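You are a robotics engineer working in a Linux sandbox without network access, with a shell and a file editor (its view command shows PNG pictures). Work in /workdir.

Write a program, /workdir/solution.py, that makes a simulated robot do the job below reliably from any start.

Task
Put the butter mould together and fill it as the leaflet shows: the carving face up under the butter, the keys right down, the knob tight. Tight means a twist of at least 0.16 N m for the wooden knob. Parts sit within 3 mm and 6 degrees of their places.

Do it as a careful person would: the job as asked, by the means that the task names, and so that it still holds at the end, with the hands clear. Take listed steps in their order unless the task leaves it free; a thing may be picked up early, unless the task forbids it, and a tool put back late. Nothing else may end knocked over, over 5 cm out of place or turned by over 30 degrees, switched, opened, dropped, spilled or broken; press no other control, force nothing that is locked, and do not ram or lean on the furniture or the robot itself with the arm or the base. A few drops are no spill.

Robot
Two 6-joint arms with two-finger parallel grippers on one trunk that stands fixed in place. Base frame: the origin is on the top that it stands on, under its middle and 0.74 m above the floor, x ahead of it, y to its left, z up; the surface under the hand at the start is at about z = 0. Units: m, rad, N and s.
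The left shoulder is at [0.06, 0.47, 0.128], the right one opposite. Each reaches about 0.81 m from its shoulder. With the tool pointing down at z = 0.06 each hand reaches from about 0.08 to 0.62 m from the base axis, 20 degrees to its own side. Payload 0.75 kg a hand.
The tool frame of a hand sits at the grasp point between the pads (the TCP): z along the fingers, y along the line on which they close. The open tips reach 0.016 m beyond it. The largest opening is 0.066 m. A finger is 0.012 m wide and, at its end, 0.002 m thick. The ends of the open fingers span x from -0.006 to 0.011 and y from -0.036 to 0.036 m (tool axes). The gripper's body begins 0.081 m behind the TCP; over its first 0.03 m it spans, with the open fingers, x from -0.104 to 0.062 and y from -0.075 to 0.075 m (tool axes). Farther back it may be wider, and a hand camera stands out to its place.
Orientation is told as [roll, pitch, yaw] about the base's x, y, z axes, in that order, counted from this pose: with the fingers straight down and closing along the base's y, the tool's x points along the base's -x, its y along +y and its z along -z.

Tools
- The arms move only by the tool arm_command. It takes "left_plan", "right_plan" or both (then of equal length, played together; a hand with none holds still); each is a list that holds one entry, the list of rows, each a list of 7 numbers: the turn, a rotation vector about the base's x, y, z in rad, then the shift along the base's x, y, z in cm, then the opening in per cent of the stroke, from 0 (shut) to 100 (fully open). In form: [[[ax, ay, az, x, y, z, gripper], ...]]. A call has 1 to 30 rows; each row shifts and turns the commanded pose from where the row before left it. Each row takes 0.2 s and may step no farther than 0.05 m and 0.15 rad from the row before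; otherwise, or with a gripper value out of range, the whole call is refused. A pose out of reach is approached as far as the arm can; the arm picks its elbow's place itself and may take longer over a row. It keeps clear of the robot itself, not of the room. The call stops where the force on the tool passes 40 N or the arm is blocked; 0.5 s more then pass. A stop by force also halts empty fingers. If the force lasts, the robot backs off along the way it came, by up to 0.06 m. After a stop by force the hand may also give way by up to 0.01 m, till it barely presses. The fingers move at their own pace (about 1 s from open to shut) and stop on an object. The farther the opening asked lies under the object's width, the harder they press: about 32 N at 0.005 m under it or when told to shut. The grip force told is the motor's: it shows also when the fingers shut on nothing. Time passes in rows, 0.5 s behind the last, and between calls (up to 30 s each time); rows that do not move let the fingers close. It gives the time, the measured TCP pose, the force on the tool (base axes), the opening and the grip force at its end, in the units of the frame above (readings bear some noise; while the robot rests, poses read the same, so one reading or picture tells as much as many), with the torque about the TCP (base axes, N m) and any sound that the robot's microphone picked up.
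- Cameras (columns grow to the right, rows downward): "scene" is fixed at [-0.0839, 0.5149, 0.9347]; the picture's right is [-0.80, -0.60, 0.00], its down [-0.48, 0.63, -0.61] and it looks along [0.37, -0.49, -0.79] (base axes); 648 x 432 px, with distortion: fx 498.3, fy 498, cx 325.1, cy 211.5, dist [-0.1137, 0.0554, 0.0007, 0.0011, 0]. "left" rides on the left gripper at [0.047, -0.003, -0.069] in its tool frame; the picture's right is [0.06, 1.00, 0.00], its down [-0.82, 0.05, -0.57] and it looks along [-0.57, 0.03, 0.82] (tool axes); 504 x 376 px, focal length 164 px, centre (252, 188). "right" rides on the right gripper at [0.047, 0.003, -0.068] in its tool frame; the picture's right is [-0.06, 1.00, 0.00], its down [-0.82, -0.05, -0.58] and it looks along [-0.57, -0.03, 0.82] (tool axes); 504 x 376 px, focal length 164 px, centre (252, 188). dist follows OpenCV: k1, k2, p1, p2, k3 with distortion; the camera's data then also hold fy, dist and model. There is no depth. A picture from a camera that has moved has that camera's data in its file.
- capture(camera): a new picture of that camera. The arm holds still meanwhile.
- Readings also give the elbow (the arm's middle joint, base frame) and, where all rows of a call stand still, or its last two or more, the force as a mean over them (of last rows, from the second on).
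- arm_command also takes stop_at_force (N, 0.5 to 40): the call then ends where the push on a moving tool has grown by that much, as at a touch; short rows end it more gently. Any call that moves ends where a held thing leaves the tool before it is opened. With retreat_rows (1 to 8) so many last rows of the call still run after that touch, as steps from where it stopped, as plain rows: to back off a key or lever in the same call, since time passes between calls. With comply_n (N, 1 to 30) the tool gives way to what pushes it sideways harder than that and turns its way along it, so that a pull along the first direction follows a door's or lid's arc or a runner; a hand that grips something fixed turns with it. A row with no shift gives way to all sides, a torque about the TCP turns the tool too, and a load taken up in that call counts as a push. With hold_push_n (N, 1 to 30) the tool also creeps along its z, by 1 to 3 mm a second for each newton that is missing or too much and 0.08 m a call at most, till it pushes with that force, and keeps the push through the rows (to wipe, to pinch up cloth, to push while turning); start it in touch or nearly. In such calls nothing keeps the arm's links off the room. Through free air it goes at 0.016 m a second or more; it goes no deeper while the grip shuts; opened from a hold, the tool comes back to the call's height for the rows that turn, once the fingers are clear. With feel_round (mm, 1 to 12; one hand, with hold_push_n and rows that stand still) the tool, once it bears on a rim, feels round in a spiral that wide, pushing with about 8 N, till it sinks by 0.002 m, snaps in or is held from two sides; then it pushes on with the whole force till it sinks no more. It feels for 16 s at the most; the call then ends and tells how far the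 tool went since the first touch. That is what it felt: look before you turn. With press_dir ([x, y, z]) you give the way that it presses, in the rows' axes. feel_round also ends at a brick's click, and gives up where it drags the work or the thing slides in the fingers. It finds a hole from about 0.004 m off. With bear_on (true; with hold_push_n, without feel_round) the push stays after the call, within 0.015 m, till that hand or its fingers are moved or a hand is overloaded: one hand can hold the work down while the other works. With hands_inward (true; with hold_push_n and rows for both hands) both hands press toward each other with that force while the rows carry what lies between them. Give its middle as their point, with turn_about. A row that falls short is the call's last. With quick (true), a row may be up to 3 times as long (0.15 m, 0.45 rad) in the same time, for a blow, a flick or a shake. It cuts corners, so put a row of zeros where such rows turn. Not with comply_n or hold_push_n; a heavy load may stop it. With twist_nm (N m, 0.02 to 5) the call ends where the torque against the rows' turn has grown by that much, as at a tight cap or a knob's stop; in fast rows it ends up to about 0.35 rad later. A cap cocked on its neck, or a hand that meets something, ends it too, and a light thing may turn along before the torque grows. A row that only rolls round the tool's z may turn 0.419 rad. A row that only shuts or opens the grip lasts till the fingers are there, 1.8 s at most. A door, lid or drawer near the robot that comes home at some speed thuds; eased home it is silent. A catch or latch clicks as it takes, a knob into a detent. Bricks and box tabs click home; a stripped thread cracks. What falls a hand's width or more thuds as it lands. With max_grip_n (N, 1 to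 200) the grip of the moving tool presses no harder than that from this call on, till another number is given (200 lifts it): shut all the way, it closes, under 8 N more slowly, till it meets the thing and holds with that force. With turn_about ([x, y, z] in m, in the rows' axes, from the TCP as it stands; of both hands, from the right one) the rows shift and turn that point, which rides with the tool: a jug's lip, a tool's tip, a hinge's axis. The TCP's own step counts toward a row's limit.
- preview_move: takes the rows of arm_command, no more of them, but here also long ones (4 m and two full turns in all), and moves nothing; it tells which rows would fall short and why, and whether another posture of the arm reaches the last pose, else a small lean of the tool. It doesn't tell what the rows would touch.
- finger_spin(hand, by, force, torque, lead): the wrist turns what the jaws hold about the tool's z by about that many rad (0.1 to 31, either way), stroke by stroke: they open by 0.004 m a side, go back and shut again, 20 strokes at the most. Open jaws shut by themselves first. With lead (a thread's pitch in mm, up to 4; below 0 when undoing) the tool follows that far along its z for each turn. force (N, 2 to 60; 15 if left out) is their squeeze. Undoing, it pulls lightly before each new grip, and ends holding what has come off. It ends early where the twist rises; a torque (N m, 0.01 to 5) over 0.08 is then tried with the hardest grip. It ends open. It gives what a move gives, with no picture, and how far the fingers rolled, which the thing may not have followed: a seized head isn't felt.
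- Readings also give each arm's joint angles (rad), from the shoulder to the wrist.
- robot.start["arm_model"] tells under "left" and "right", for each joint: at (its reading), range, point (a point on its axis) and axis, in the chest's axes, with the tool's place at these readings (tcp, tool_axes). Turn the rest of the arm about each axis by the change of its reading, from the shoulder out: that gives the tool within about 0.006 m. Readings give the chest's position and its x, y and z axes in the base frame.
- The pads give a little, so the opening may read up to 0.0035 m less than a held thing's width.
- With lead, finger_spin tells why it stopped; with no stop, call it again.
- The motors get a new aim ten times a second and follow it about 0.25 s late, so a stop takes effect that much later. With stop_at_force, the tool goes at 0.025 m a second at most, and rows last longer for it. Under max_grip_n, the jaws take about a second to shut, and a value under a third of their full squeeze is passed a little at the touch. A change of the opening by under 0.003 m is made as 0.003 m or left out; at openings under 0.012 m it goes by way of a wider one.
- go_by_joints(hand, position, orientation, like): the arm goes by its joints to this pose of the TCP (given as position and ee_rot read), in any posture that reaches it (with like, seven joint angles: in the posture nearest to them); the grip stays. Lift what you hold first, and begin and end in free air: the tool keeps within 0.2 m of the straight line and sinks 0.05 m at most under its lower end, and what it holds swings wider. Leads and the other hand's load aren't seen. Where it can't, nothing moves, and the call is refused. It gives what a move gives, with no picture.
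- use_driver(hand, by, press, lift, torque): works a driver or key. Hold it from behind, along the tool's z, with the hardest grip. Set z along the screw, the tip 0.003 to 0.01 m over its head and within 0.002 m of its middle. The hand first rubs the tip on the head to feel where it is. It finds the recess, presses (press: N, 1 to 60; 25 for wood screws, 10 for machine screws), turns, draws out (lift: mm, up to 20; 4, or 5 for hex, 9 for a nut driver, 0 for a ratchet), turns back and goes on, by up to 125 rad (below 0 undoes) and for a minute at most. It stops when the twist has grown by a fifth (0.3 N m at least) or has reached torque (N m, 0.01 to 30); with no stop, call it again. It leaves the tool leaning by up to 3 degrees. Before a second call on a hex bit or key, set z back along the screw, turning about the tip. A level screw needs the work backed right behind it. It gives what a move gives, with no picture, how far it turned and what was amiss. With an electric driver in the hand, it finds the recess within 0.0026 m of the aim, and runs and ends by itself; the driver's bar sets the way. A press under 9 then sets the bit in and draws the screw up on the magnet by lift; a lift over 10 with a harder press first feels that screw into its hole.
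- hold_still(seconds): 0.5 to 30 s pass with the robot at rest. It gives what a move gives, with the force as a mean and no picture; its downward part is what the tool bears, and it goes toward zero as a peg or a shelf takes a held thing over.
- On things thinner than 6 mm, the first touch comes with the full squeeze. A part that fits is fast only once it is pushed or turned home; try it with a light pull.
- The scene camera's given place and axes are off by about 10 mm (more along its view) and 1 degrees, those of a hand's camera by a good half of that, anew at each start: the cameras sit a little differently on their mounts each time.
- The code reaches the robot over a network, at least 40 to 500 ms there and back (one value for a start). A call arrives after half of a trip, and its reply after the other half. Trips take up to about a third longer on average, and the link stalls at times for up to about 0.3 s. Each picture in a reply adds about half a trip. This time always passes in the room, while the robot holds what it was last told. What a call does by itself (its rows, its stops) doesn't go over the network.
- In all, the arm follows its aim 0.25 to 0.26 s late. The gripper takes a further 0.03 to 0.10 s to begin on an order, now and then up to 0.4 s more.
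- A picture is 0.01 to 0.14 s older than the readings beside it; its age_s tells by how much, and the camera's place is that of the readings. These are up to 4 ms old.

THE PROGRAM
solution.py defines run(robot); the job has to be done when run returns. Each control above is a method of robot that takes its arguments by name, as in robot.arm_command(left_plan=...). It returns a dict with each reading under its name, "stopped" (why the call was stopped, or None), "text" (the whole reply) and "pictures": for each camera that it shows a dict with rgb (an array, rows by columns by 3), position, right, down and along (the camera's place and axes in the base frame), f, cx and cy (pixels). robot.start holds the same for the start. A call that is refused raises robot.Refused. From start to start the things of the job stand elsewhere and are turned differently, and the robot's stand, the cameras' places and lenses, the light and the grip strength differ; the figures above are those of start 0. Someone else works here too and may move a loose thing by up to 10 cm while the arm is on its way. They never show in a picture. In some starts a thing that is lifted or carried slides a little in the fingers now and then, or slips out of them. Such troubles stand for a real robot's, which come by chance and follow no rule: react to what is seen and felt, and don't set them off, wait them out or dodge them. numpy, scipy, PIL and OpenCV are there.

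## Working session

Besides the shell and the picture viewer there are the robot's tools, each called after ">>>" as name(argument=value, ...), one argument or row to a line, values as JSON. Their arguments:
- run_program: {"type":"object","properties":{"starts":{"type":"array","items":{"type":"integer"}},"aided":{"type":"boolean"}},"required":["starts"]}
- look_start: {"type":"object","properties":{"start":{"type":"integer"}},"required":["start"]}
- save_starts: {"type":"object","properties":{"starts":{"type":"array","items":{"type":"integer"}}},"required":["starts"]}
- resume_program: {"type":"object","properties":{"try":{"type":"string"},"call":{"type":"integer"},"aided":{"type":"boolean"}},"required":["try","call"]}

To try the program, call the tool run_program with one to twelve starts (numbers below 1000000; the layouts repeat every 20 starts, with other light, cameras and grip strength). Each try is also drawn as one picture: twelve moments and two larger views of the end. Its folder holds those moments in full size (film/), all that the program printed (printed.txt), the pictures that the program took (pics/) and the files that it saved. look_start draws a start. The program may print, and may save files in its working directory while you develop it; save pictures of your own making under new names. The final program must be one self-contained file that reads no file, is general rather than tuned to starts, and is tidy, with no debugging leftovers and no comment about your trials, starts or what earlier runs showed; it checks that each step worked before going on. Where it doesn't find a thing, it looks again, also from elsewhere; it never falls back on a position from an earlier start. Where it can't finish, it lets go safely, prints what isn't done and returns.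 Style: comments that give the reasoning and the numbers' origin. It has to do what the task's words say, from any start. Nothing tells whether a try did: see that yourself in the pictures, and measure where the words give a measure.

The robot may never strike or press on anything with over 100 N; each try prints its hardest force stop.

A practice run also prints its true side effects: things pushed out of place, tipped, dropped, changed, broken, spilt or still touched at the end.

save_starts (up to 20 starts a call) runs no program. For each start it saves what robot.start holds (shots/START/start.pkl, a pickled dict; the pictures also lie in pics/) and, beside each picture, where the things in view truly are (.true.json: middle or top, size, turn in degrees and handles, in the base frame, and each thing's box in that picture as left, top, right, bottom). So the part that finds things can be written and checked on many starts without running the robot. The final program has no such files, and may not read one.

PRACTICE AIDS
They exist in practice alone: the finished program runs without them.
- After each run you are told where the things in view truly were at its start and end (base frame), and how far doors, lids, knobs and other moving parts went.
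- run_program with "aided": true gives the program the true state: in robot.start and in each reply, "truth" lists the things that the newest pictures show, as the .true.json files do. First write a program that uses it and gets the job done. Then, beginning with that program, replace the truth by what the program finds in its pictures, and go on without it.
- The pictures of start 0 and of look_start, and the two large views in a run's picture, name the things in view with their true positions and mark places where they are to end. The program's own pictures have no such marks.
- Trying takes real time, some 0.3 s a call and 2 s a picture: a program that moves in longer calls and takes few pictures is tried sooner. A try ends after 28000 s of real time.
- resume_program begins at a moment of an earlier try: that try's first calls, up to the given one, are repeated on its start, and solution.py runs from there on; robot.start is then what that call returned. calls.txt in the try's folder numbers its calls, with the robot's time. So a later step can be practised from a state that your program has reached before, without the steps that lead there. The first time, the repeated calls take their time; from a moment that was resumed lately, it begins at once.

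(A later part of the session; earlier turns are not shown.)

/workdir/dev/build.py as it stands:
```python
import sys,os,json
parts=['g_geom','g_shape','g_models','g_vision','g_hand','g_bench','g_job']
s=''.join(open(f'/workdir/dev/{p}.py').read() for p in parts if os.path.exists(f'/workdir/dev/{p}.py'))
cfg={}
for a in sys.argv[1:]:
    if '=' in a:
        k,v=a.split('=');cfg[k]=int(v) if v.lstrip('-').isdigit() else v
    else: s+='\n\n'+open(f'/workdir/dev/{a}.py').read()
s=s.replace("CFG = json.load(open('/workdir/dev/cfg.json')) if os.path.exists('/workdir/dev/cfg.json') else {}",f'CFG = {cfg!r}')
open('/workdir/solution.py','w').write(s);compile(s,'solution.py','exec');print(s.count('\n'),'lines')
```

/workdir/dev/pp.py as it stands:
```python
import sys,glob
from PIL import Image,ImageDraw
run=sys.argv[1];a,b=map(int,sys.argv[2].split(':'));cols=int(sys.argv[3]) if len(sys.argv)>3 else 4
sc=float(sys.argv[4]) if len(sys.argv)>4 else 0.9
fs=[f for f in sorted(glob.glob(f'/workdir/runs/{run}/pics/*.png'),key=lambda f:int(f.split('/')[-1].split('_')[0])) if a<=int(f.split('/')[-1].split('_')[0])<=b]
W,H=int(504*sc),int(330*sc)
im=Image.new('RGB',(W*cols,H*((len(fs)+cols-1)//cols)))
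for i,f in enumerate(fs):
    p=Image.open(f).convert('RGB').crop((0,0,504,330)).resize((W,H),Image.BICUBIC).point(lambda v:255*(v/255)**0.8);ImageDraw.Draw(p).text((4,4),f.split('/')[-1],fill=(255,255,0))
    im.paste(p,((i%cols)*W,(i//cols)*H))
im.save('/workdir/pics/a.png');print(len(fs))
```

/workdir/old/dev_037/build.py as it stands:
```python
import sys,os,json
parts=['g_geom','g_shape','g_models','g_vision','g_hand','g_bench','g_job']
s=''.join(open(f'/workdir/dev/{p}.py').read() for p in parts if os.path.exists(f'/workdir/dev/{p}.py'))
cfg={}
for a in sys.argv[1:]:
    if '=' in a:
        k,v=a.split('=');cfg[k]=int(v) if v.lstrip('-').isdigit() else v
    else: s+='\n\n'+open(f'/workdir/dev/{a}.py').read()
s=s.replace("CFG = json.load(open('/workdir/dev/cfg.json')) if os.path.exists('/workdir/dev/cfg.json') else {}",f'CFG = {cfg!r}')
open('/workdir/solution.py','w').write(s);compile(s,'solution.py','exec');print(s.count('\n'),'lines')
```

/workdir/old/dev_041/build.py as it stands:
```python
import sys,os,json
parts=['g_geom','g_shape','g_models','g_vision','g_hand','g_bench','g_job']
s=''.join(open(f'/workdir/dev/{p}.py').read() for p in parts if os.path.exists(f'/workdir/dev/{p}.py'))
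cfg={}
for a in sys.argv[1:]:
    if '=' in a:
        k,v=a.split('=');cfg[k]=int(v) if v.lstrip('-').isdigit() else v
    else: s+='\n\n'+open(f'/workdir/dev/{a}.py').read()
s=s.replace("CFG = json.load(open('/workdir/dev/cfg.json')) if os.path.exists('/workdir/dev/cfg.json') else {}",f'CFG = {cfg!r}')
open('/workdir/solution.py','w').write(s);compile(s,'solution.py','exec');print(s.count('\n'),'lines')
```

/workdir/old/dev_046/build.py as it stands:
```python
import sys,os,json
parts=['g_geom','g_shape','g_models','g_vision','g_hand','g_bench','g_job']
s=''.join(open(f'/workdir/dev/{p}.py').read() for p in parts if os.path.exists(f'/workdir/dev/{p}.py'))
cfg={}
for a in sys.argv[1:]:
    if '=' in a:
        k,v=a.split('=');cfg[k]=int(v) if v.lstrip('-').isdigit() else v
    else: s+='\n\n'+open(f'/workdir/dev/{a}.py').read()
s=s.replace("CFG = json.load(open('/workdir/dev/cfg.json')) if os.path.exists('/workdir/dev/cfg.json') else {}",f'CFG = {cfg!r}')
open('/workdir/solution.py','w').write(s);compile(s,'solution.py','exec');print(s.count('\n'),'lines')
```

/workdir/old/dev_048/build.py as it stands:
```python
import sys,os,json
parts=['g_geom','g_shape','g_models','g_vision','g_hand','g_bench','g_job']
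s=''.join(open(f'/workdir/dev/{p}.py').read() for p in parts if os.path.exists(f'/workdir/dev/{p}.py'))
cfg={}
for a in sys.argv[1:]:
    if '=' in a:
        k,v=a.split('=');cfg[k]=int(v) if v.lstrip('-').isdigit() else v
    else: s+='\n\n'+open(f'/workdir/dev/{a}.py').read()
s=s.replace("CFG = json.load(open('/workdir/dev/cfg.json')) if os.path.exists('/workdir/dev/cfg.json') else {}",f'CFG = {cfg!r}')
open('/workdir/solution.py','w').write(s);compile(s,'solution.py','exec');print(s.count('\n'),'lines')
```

View /workdir/pics/a.png

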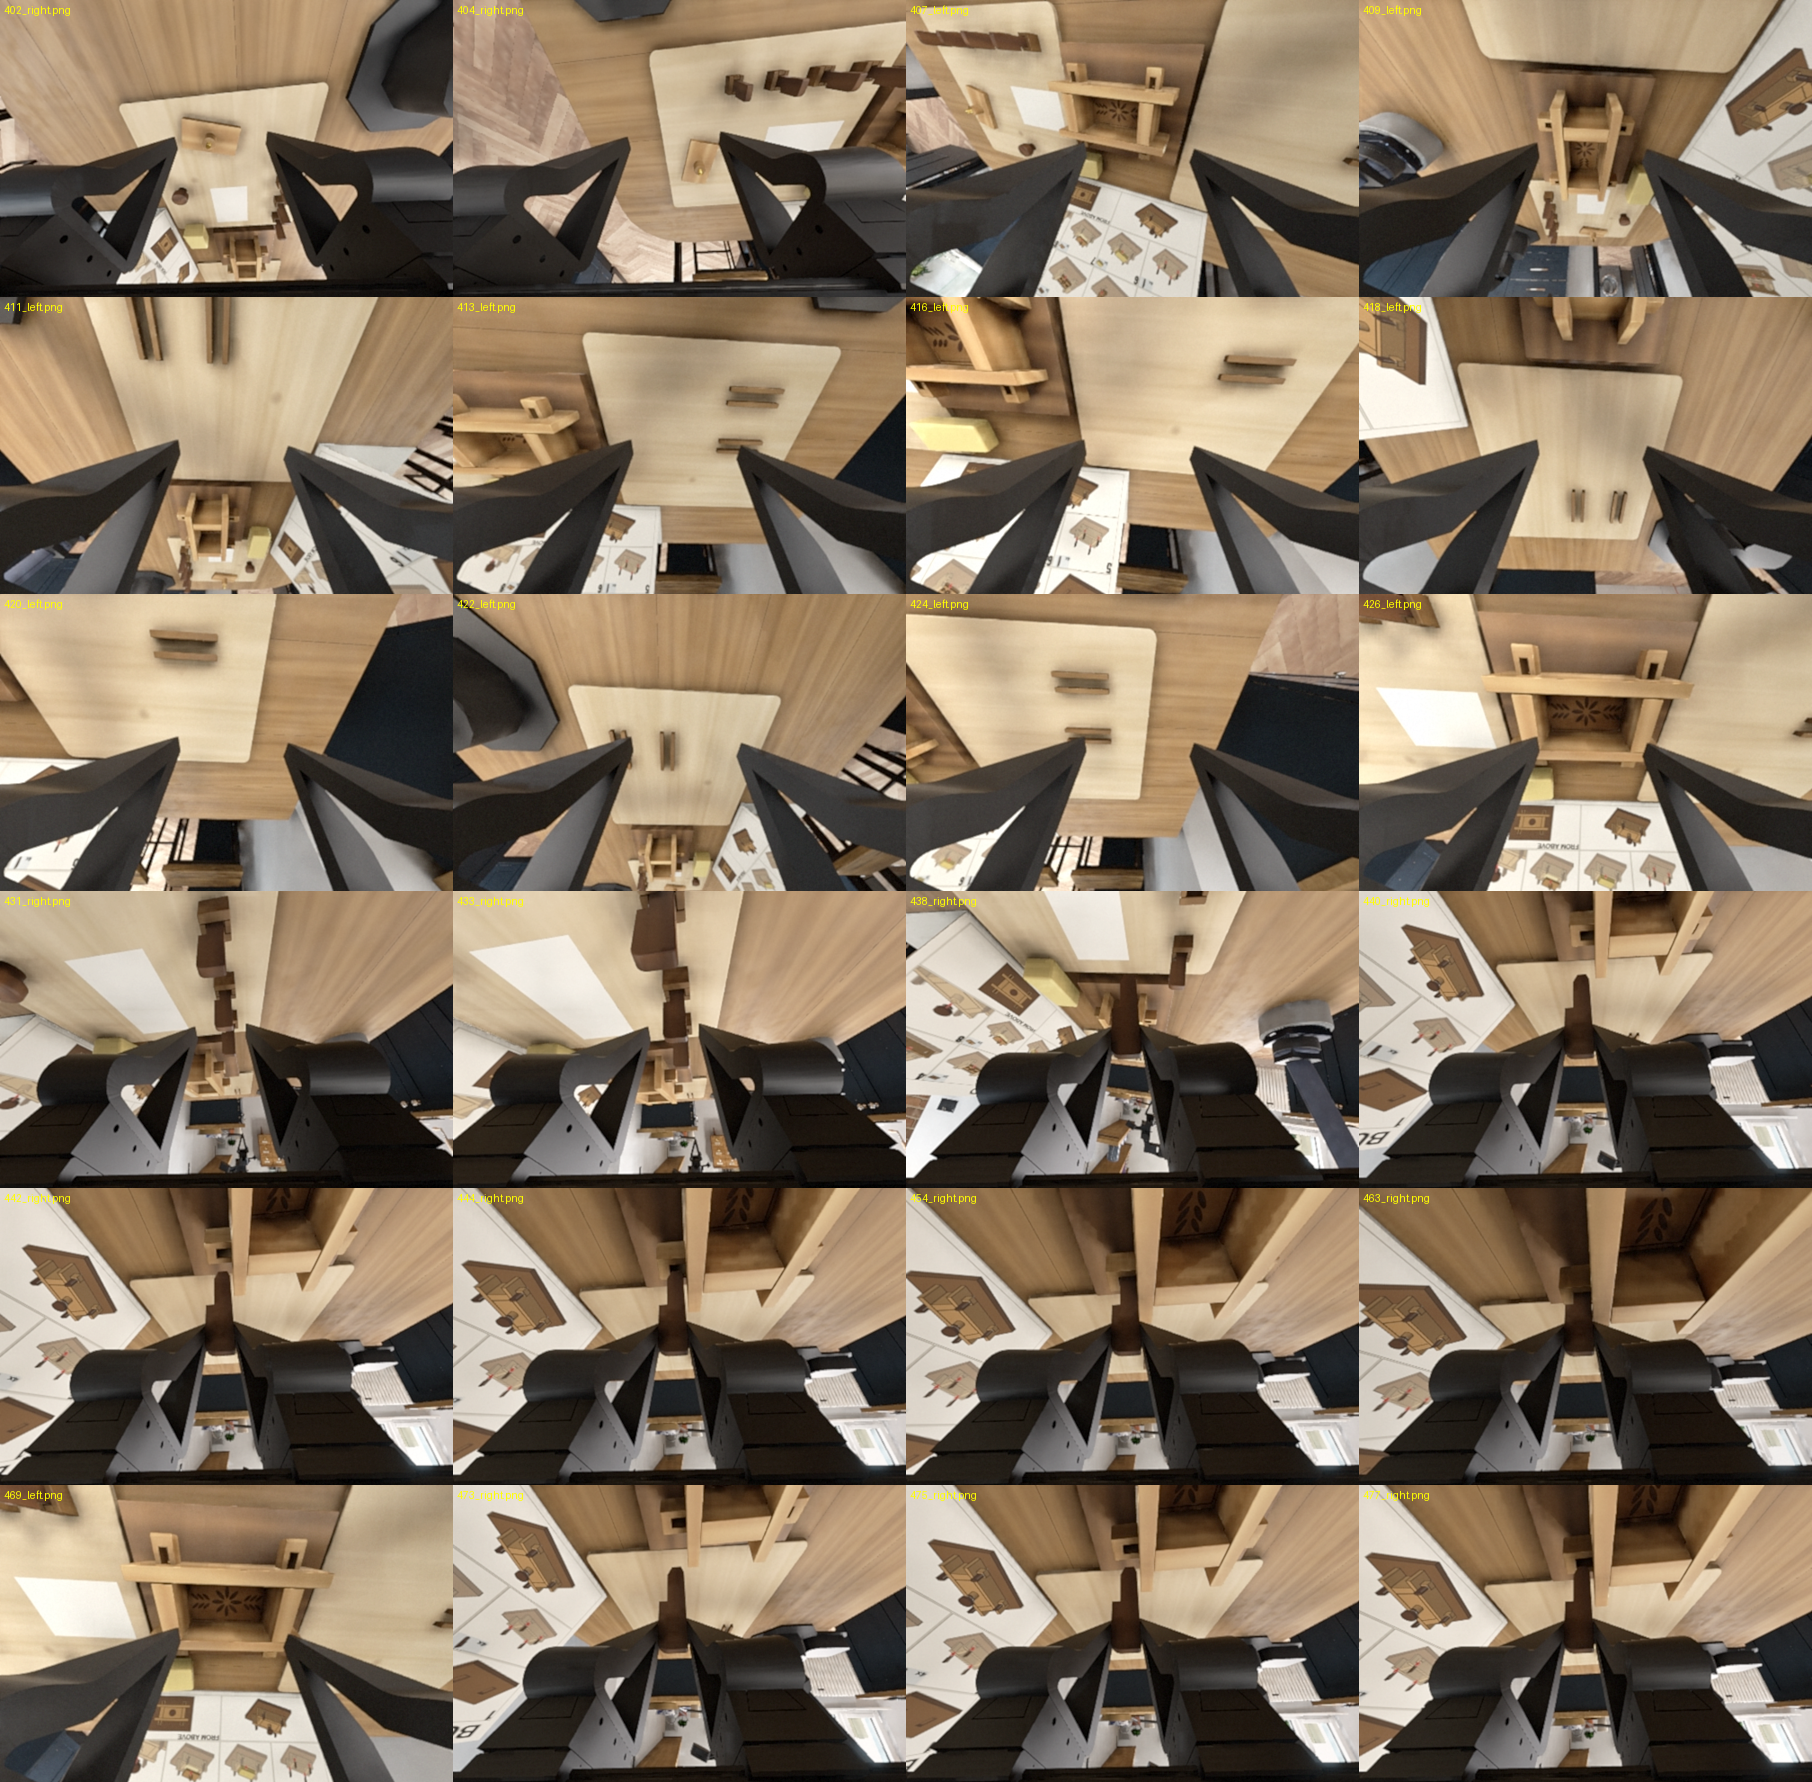

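```bash
cd /workdir && python3 dev/pp.py 048_start105 360:401 4 0.8 && cp pics/a.png pics/b.png && python3 dev/pp.py 048_start105 486:720 6 0.6
```

```text
14
43
```

View /workdir/pics/b.png

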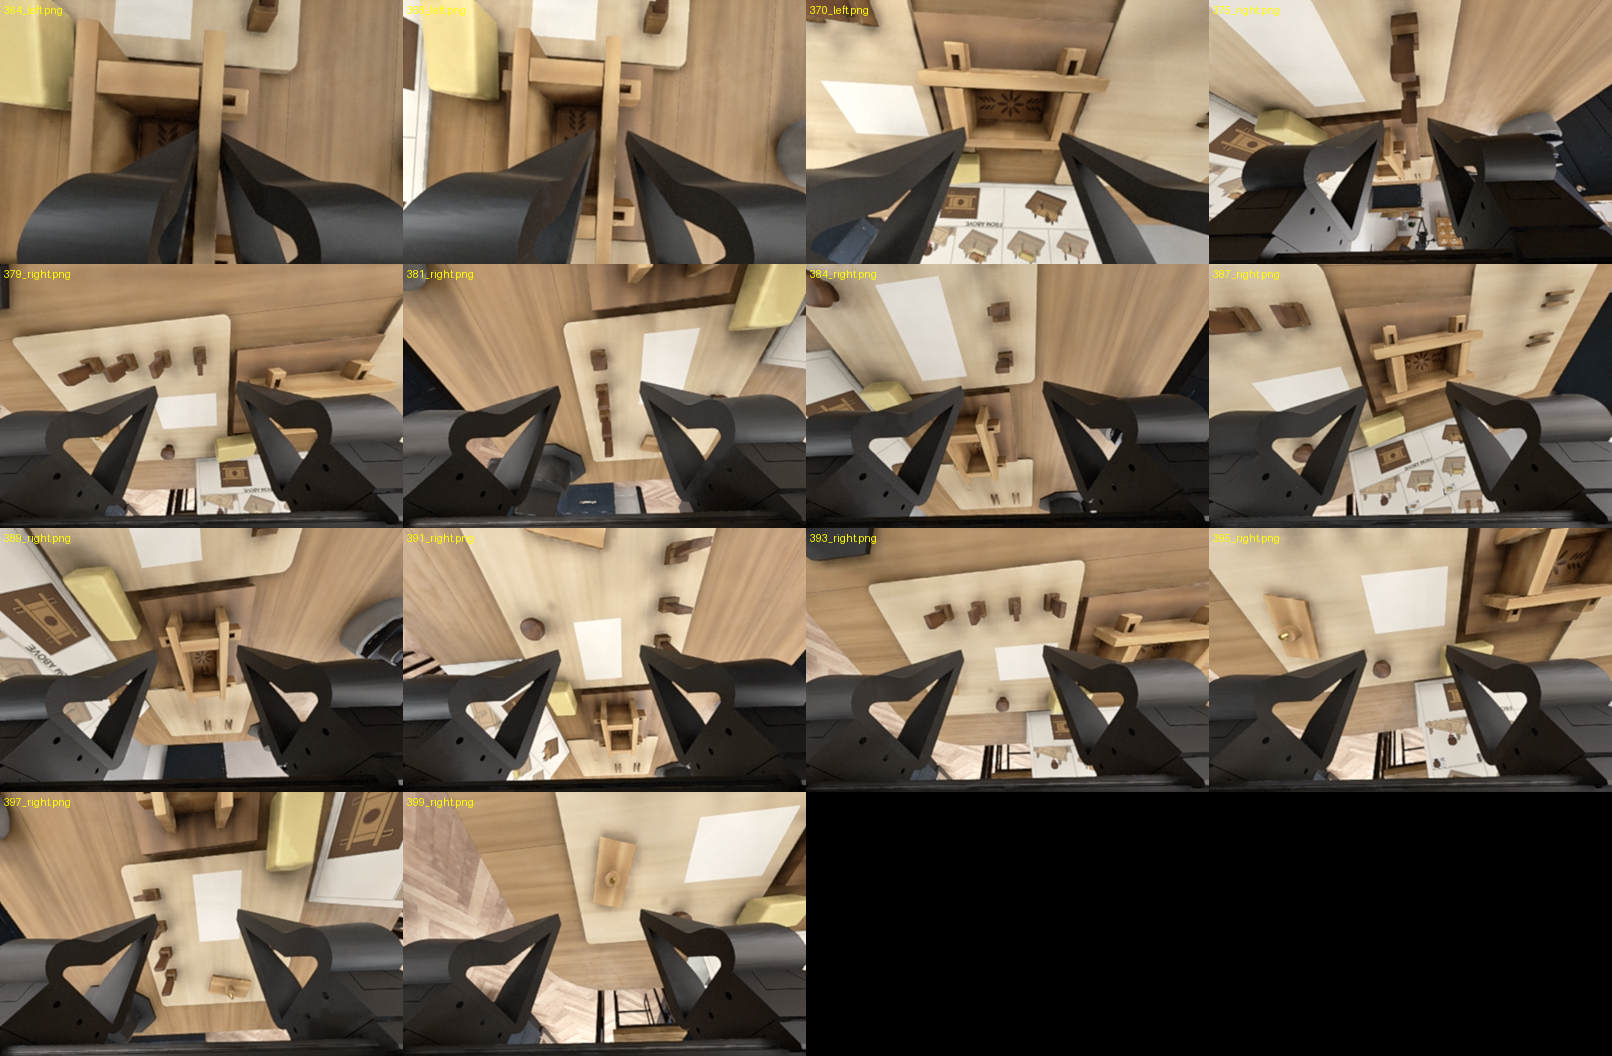

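View /workdir/pics/a.png

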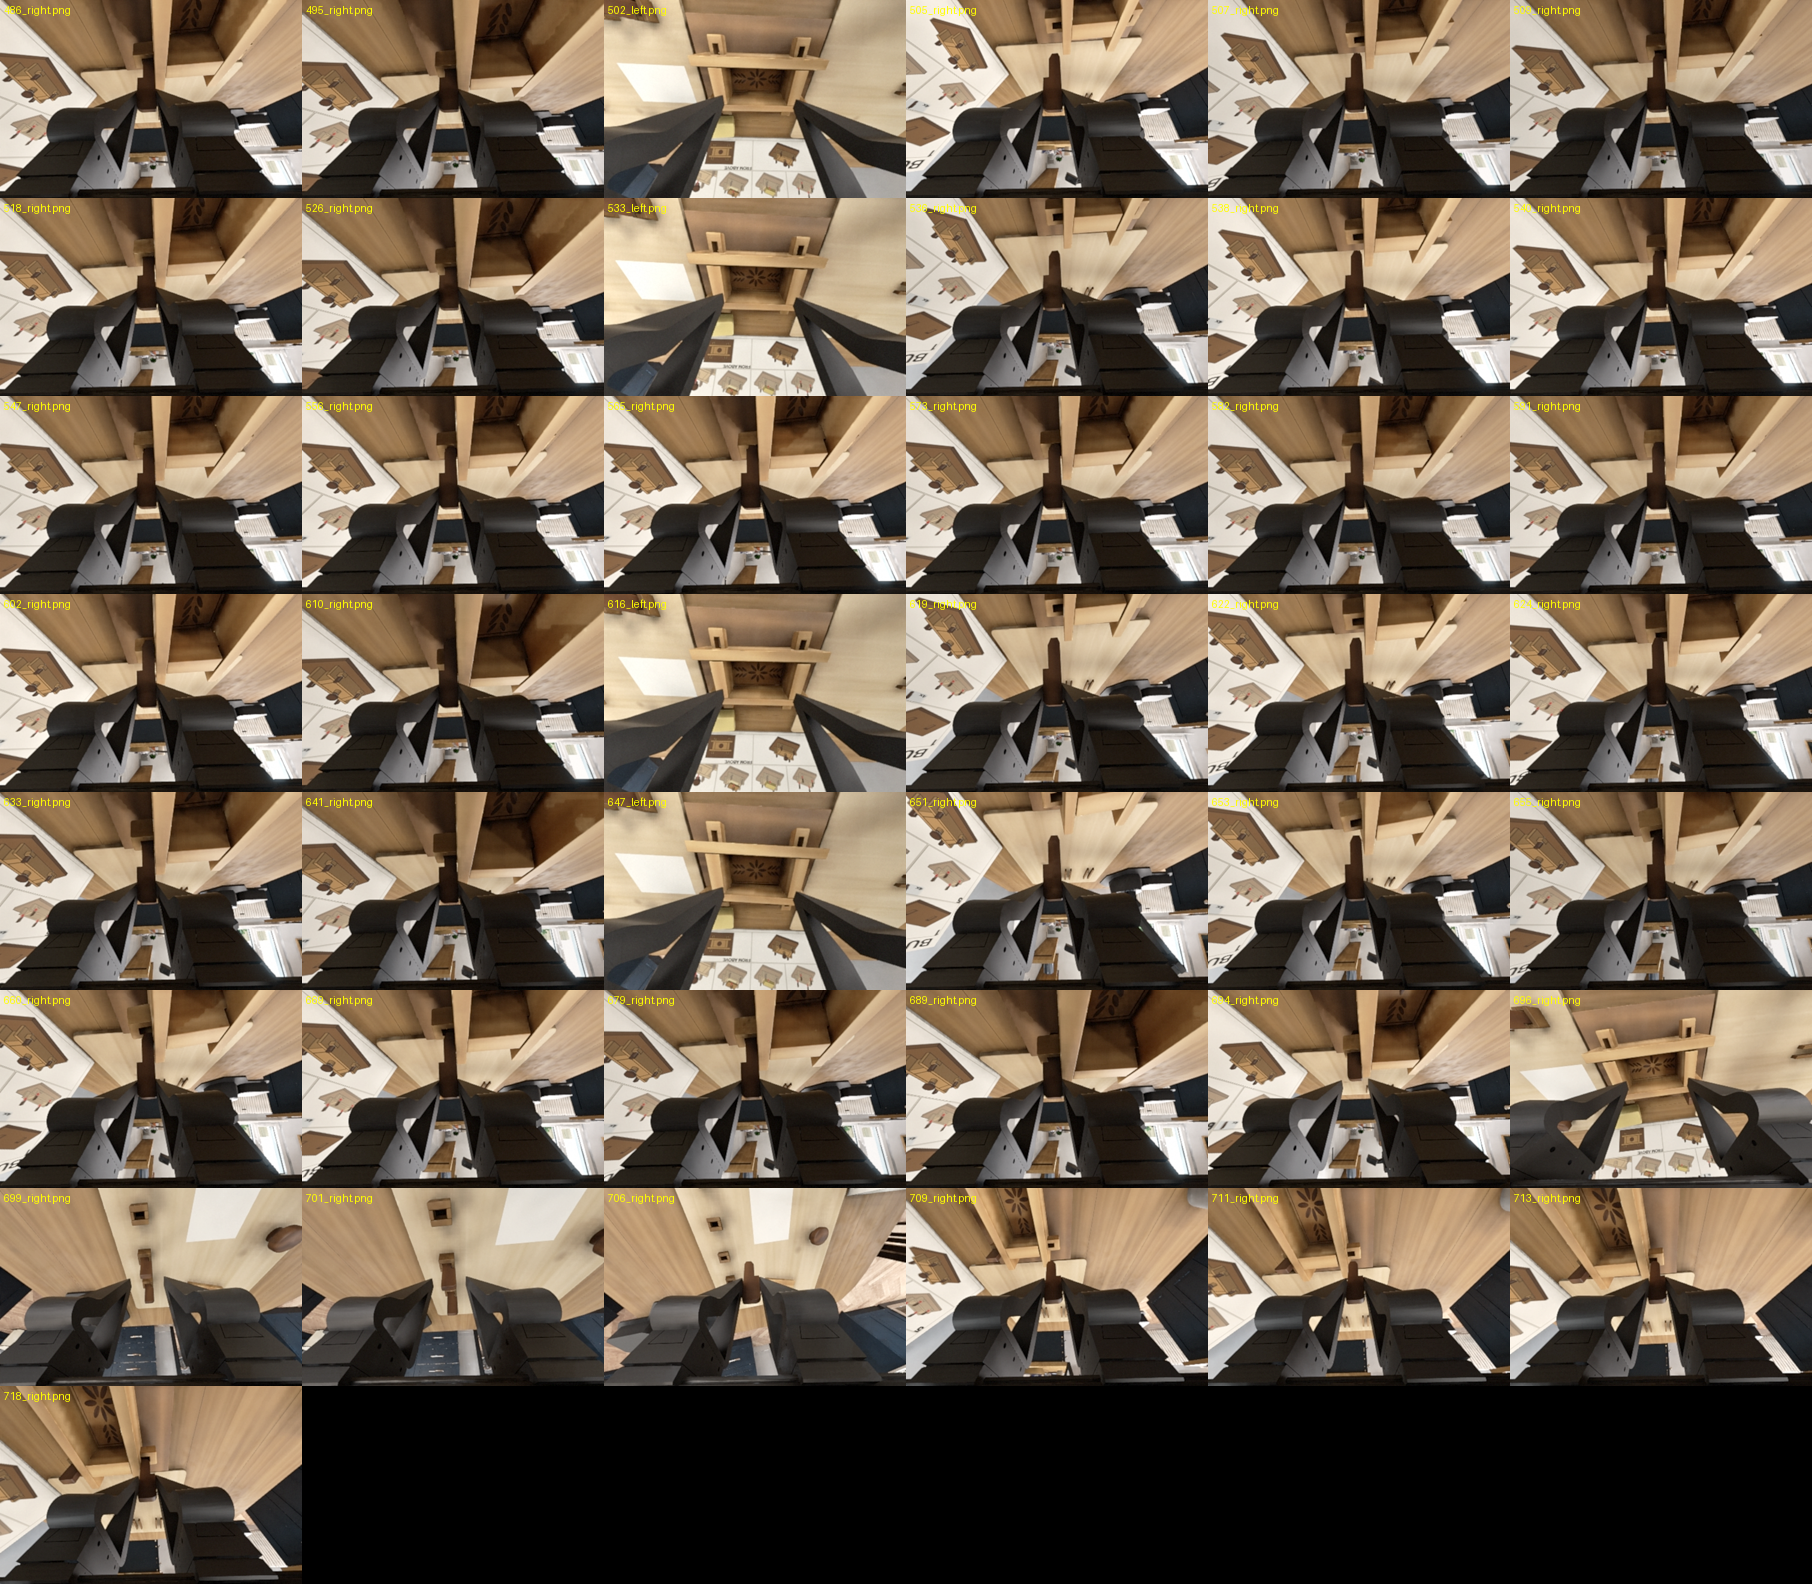

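```bash
cd /workdir && cat runs/048_start106/printed.txt; ls runs/048_start106/pics | grep png | awk -F_ '$1>560' | tr '\n' ' '; python3 dev/pp.py 048_start105 719:1100 7 0.5
```

```text
Trouble: the knob does not go in.
Trouble: the knob does not go in.
Trouble: the left arm cannot reach [ 0.46 -0.26  0.07].
Trouble: the knob does not go in.
Trouble: the left arm cannot reach [ 0.46 -0.26  0.07].
Trouble: the knob does not go in.
Trouble: the left arm cannot reach [ 0.46 -0.26  0.08].
Trouble: the left arm cannot reach [ 0.46 -0.26  0.08].
Trouble: the left arm cannot reach [ 0.46 -0.26  0.08].
Trouble: the left arm cannot reach [ 0.46 -0.26  0.08].
Trouble: the left arm cannot reach [ 0.46 -0.26  0.08].
Trouble: the left arm cannot reach [ 0.46 -0.26  0.08].
Trouble: the left arm cannot reach [ 0.46 -0.26  0.08].
Trouble: the left arm cannot reach [ 0.46 -0.26  0.08].
Trouble: the left arm cannot reach [ 0.46 -0.26  0.08].
Trouble: the left arm cannot reach [ 0.46 -0.26  0.08].
Trouble: the left arm cannot reach [ 0.46 -0.26  0.08].
Trouble: the left arm cannot reach [ 0.46 -0.26  0.08].
Trouble: the left arm cannot reach [ 0.46 -0.26  0.08].
Trouble: the left arm cannot reach [ 0.46 -0.26  0.08].
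Not done: knob.
1006_left.png 1009_left.png 1020_left.png 1024_left.png 1035_left.png 1038_left.png 1049_left.png 1052_left.png 1063_left.png 1066_left.png 1078_left.png 1081_left.png 1092_left.png 1095_left.png 1106_left.png 1109_left.png 1121_left.png 1124_left.png 1135_left.png 1138_left.png 1149_left.png 1152_left.png 1163_left.png 1173_left.png 1176_left.png 1187_left.png 1190_left.png 1201_right.png 1204_left.png 1206_left.png 1208_left.png 1216_left.png 1219_left.png 1231_left.png 1234_left.png 1245_left.png 1248_left.png 1259_left.png 1262_left.png 1271_left.png 1280_left.png 1284_left.png 1295_left.png 1304_left.png 1307_left.png 1318_left.png 1321_left.png 1332_left.png 1335_left.png 1347_left.png 1350_left.png 1361_left.png 1364_left.png 1375_left.png 1378_left.png 1389_left.png 1392_left.png 566_left.png 568_left.png 572_left.png 575_left.png 577_left.png 579_left.png 588_left.png 591_left.png 602_left.png 605_left.png 617_left.png 620_left.png 631_left.png 635_left.png 646_left.png 649_left.png 660_left.png 664_left.png 675_left.png 678_left.png 689_left.png 693_left.png 704_left.png 707_left.png 718_left.png 722_left.png 733_left.png 742_left.png 751_left.png 754_left.png 766_left.png 769_left.png 779_right.png 782_left.png 784_left.png 787_left.png 795_left.png 798_left.png 809_left.png 812_left.png 824_left.png 827_left.png 838_left.png 841_left.png 852_left.png 855_left.png 867_left.png 870_left.png 881_left.png 884_left.png 895_left.png 899_left.png 910_left.png 913_left.png 924_left.png 927_left.png 939_left.png 942_left.png 953_left.png 962_left.png 965_left.png 976_left.png 980_left.png 991_right.png 994_left.png 996_left.png 998_left.png 61
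```

View /workdir/pics/a.png

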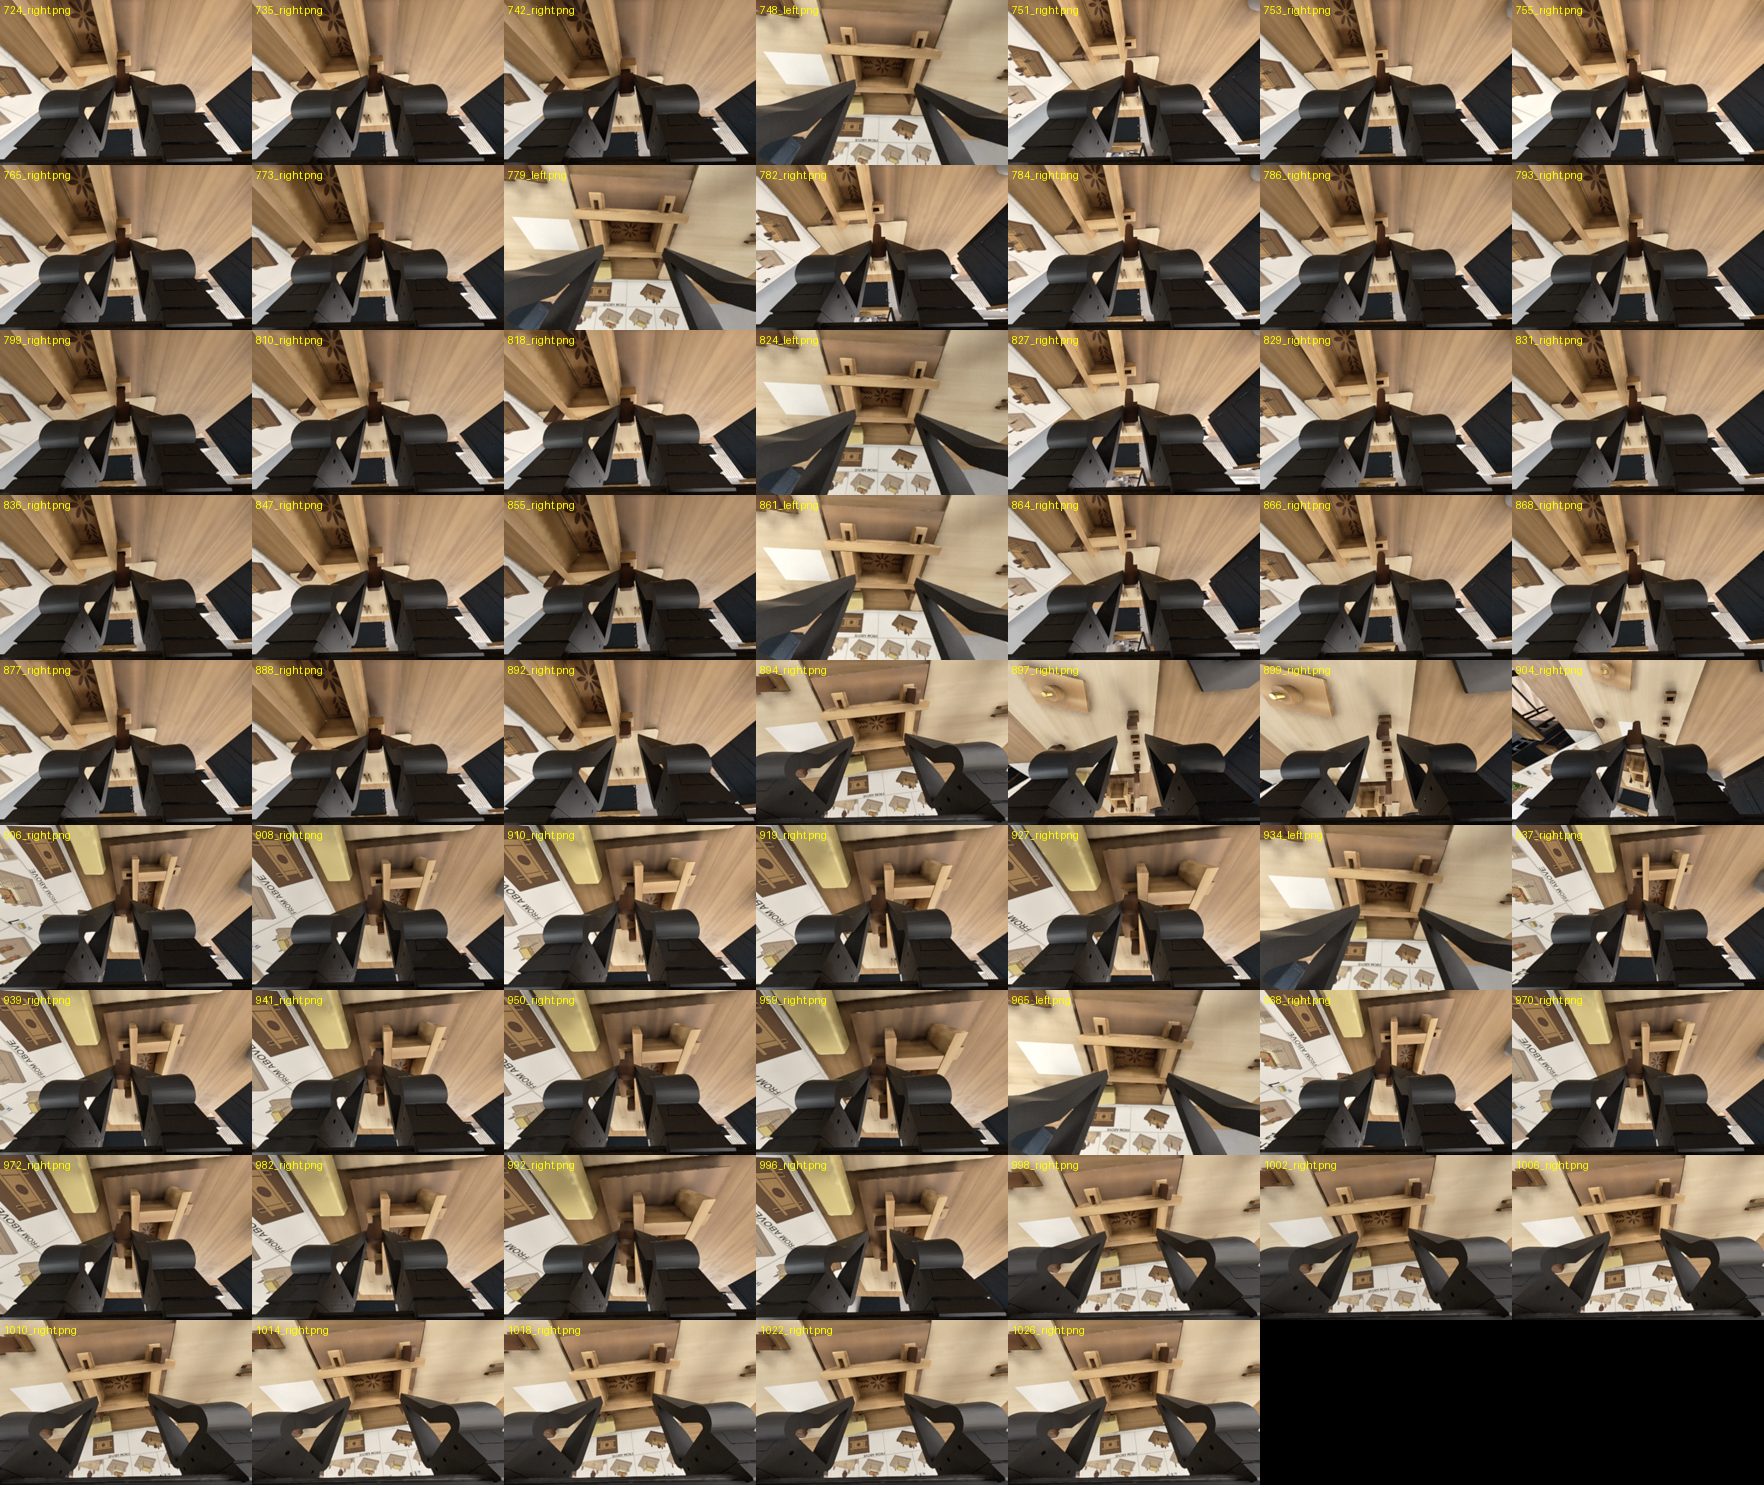

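```bash
cd /workdir && python3 dev/pp.py 048_start106 535:660 5 0.7 && python3 dev/build.py x_dev troubles=9 && cat dev/cfg.json
```

```text
26
2105 linescat: dev/cfg.json: No such file or directory
```

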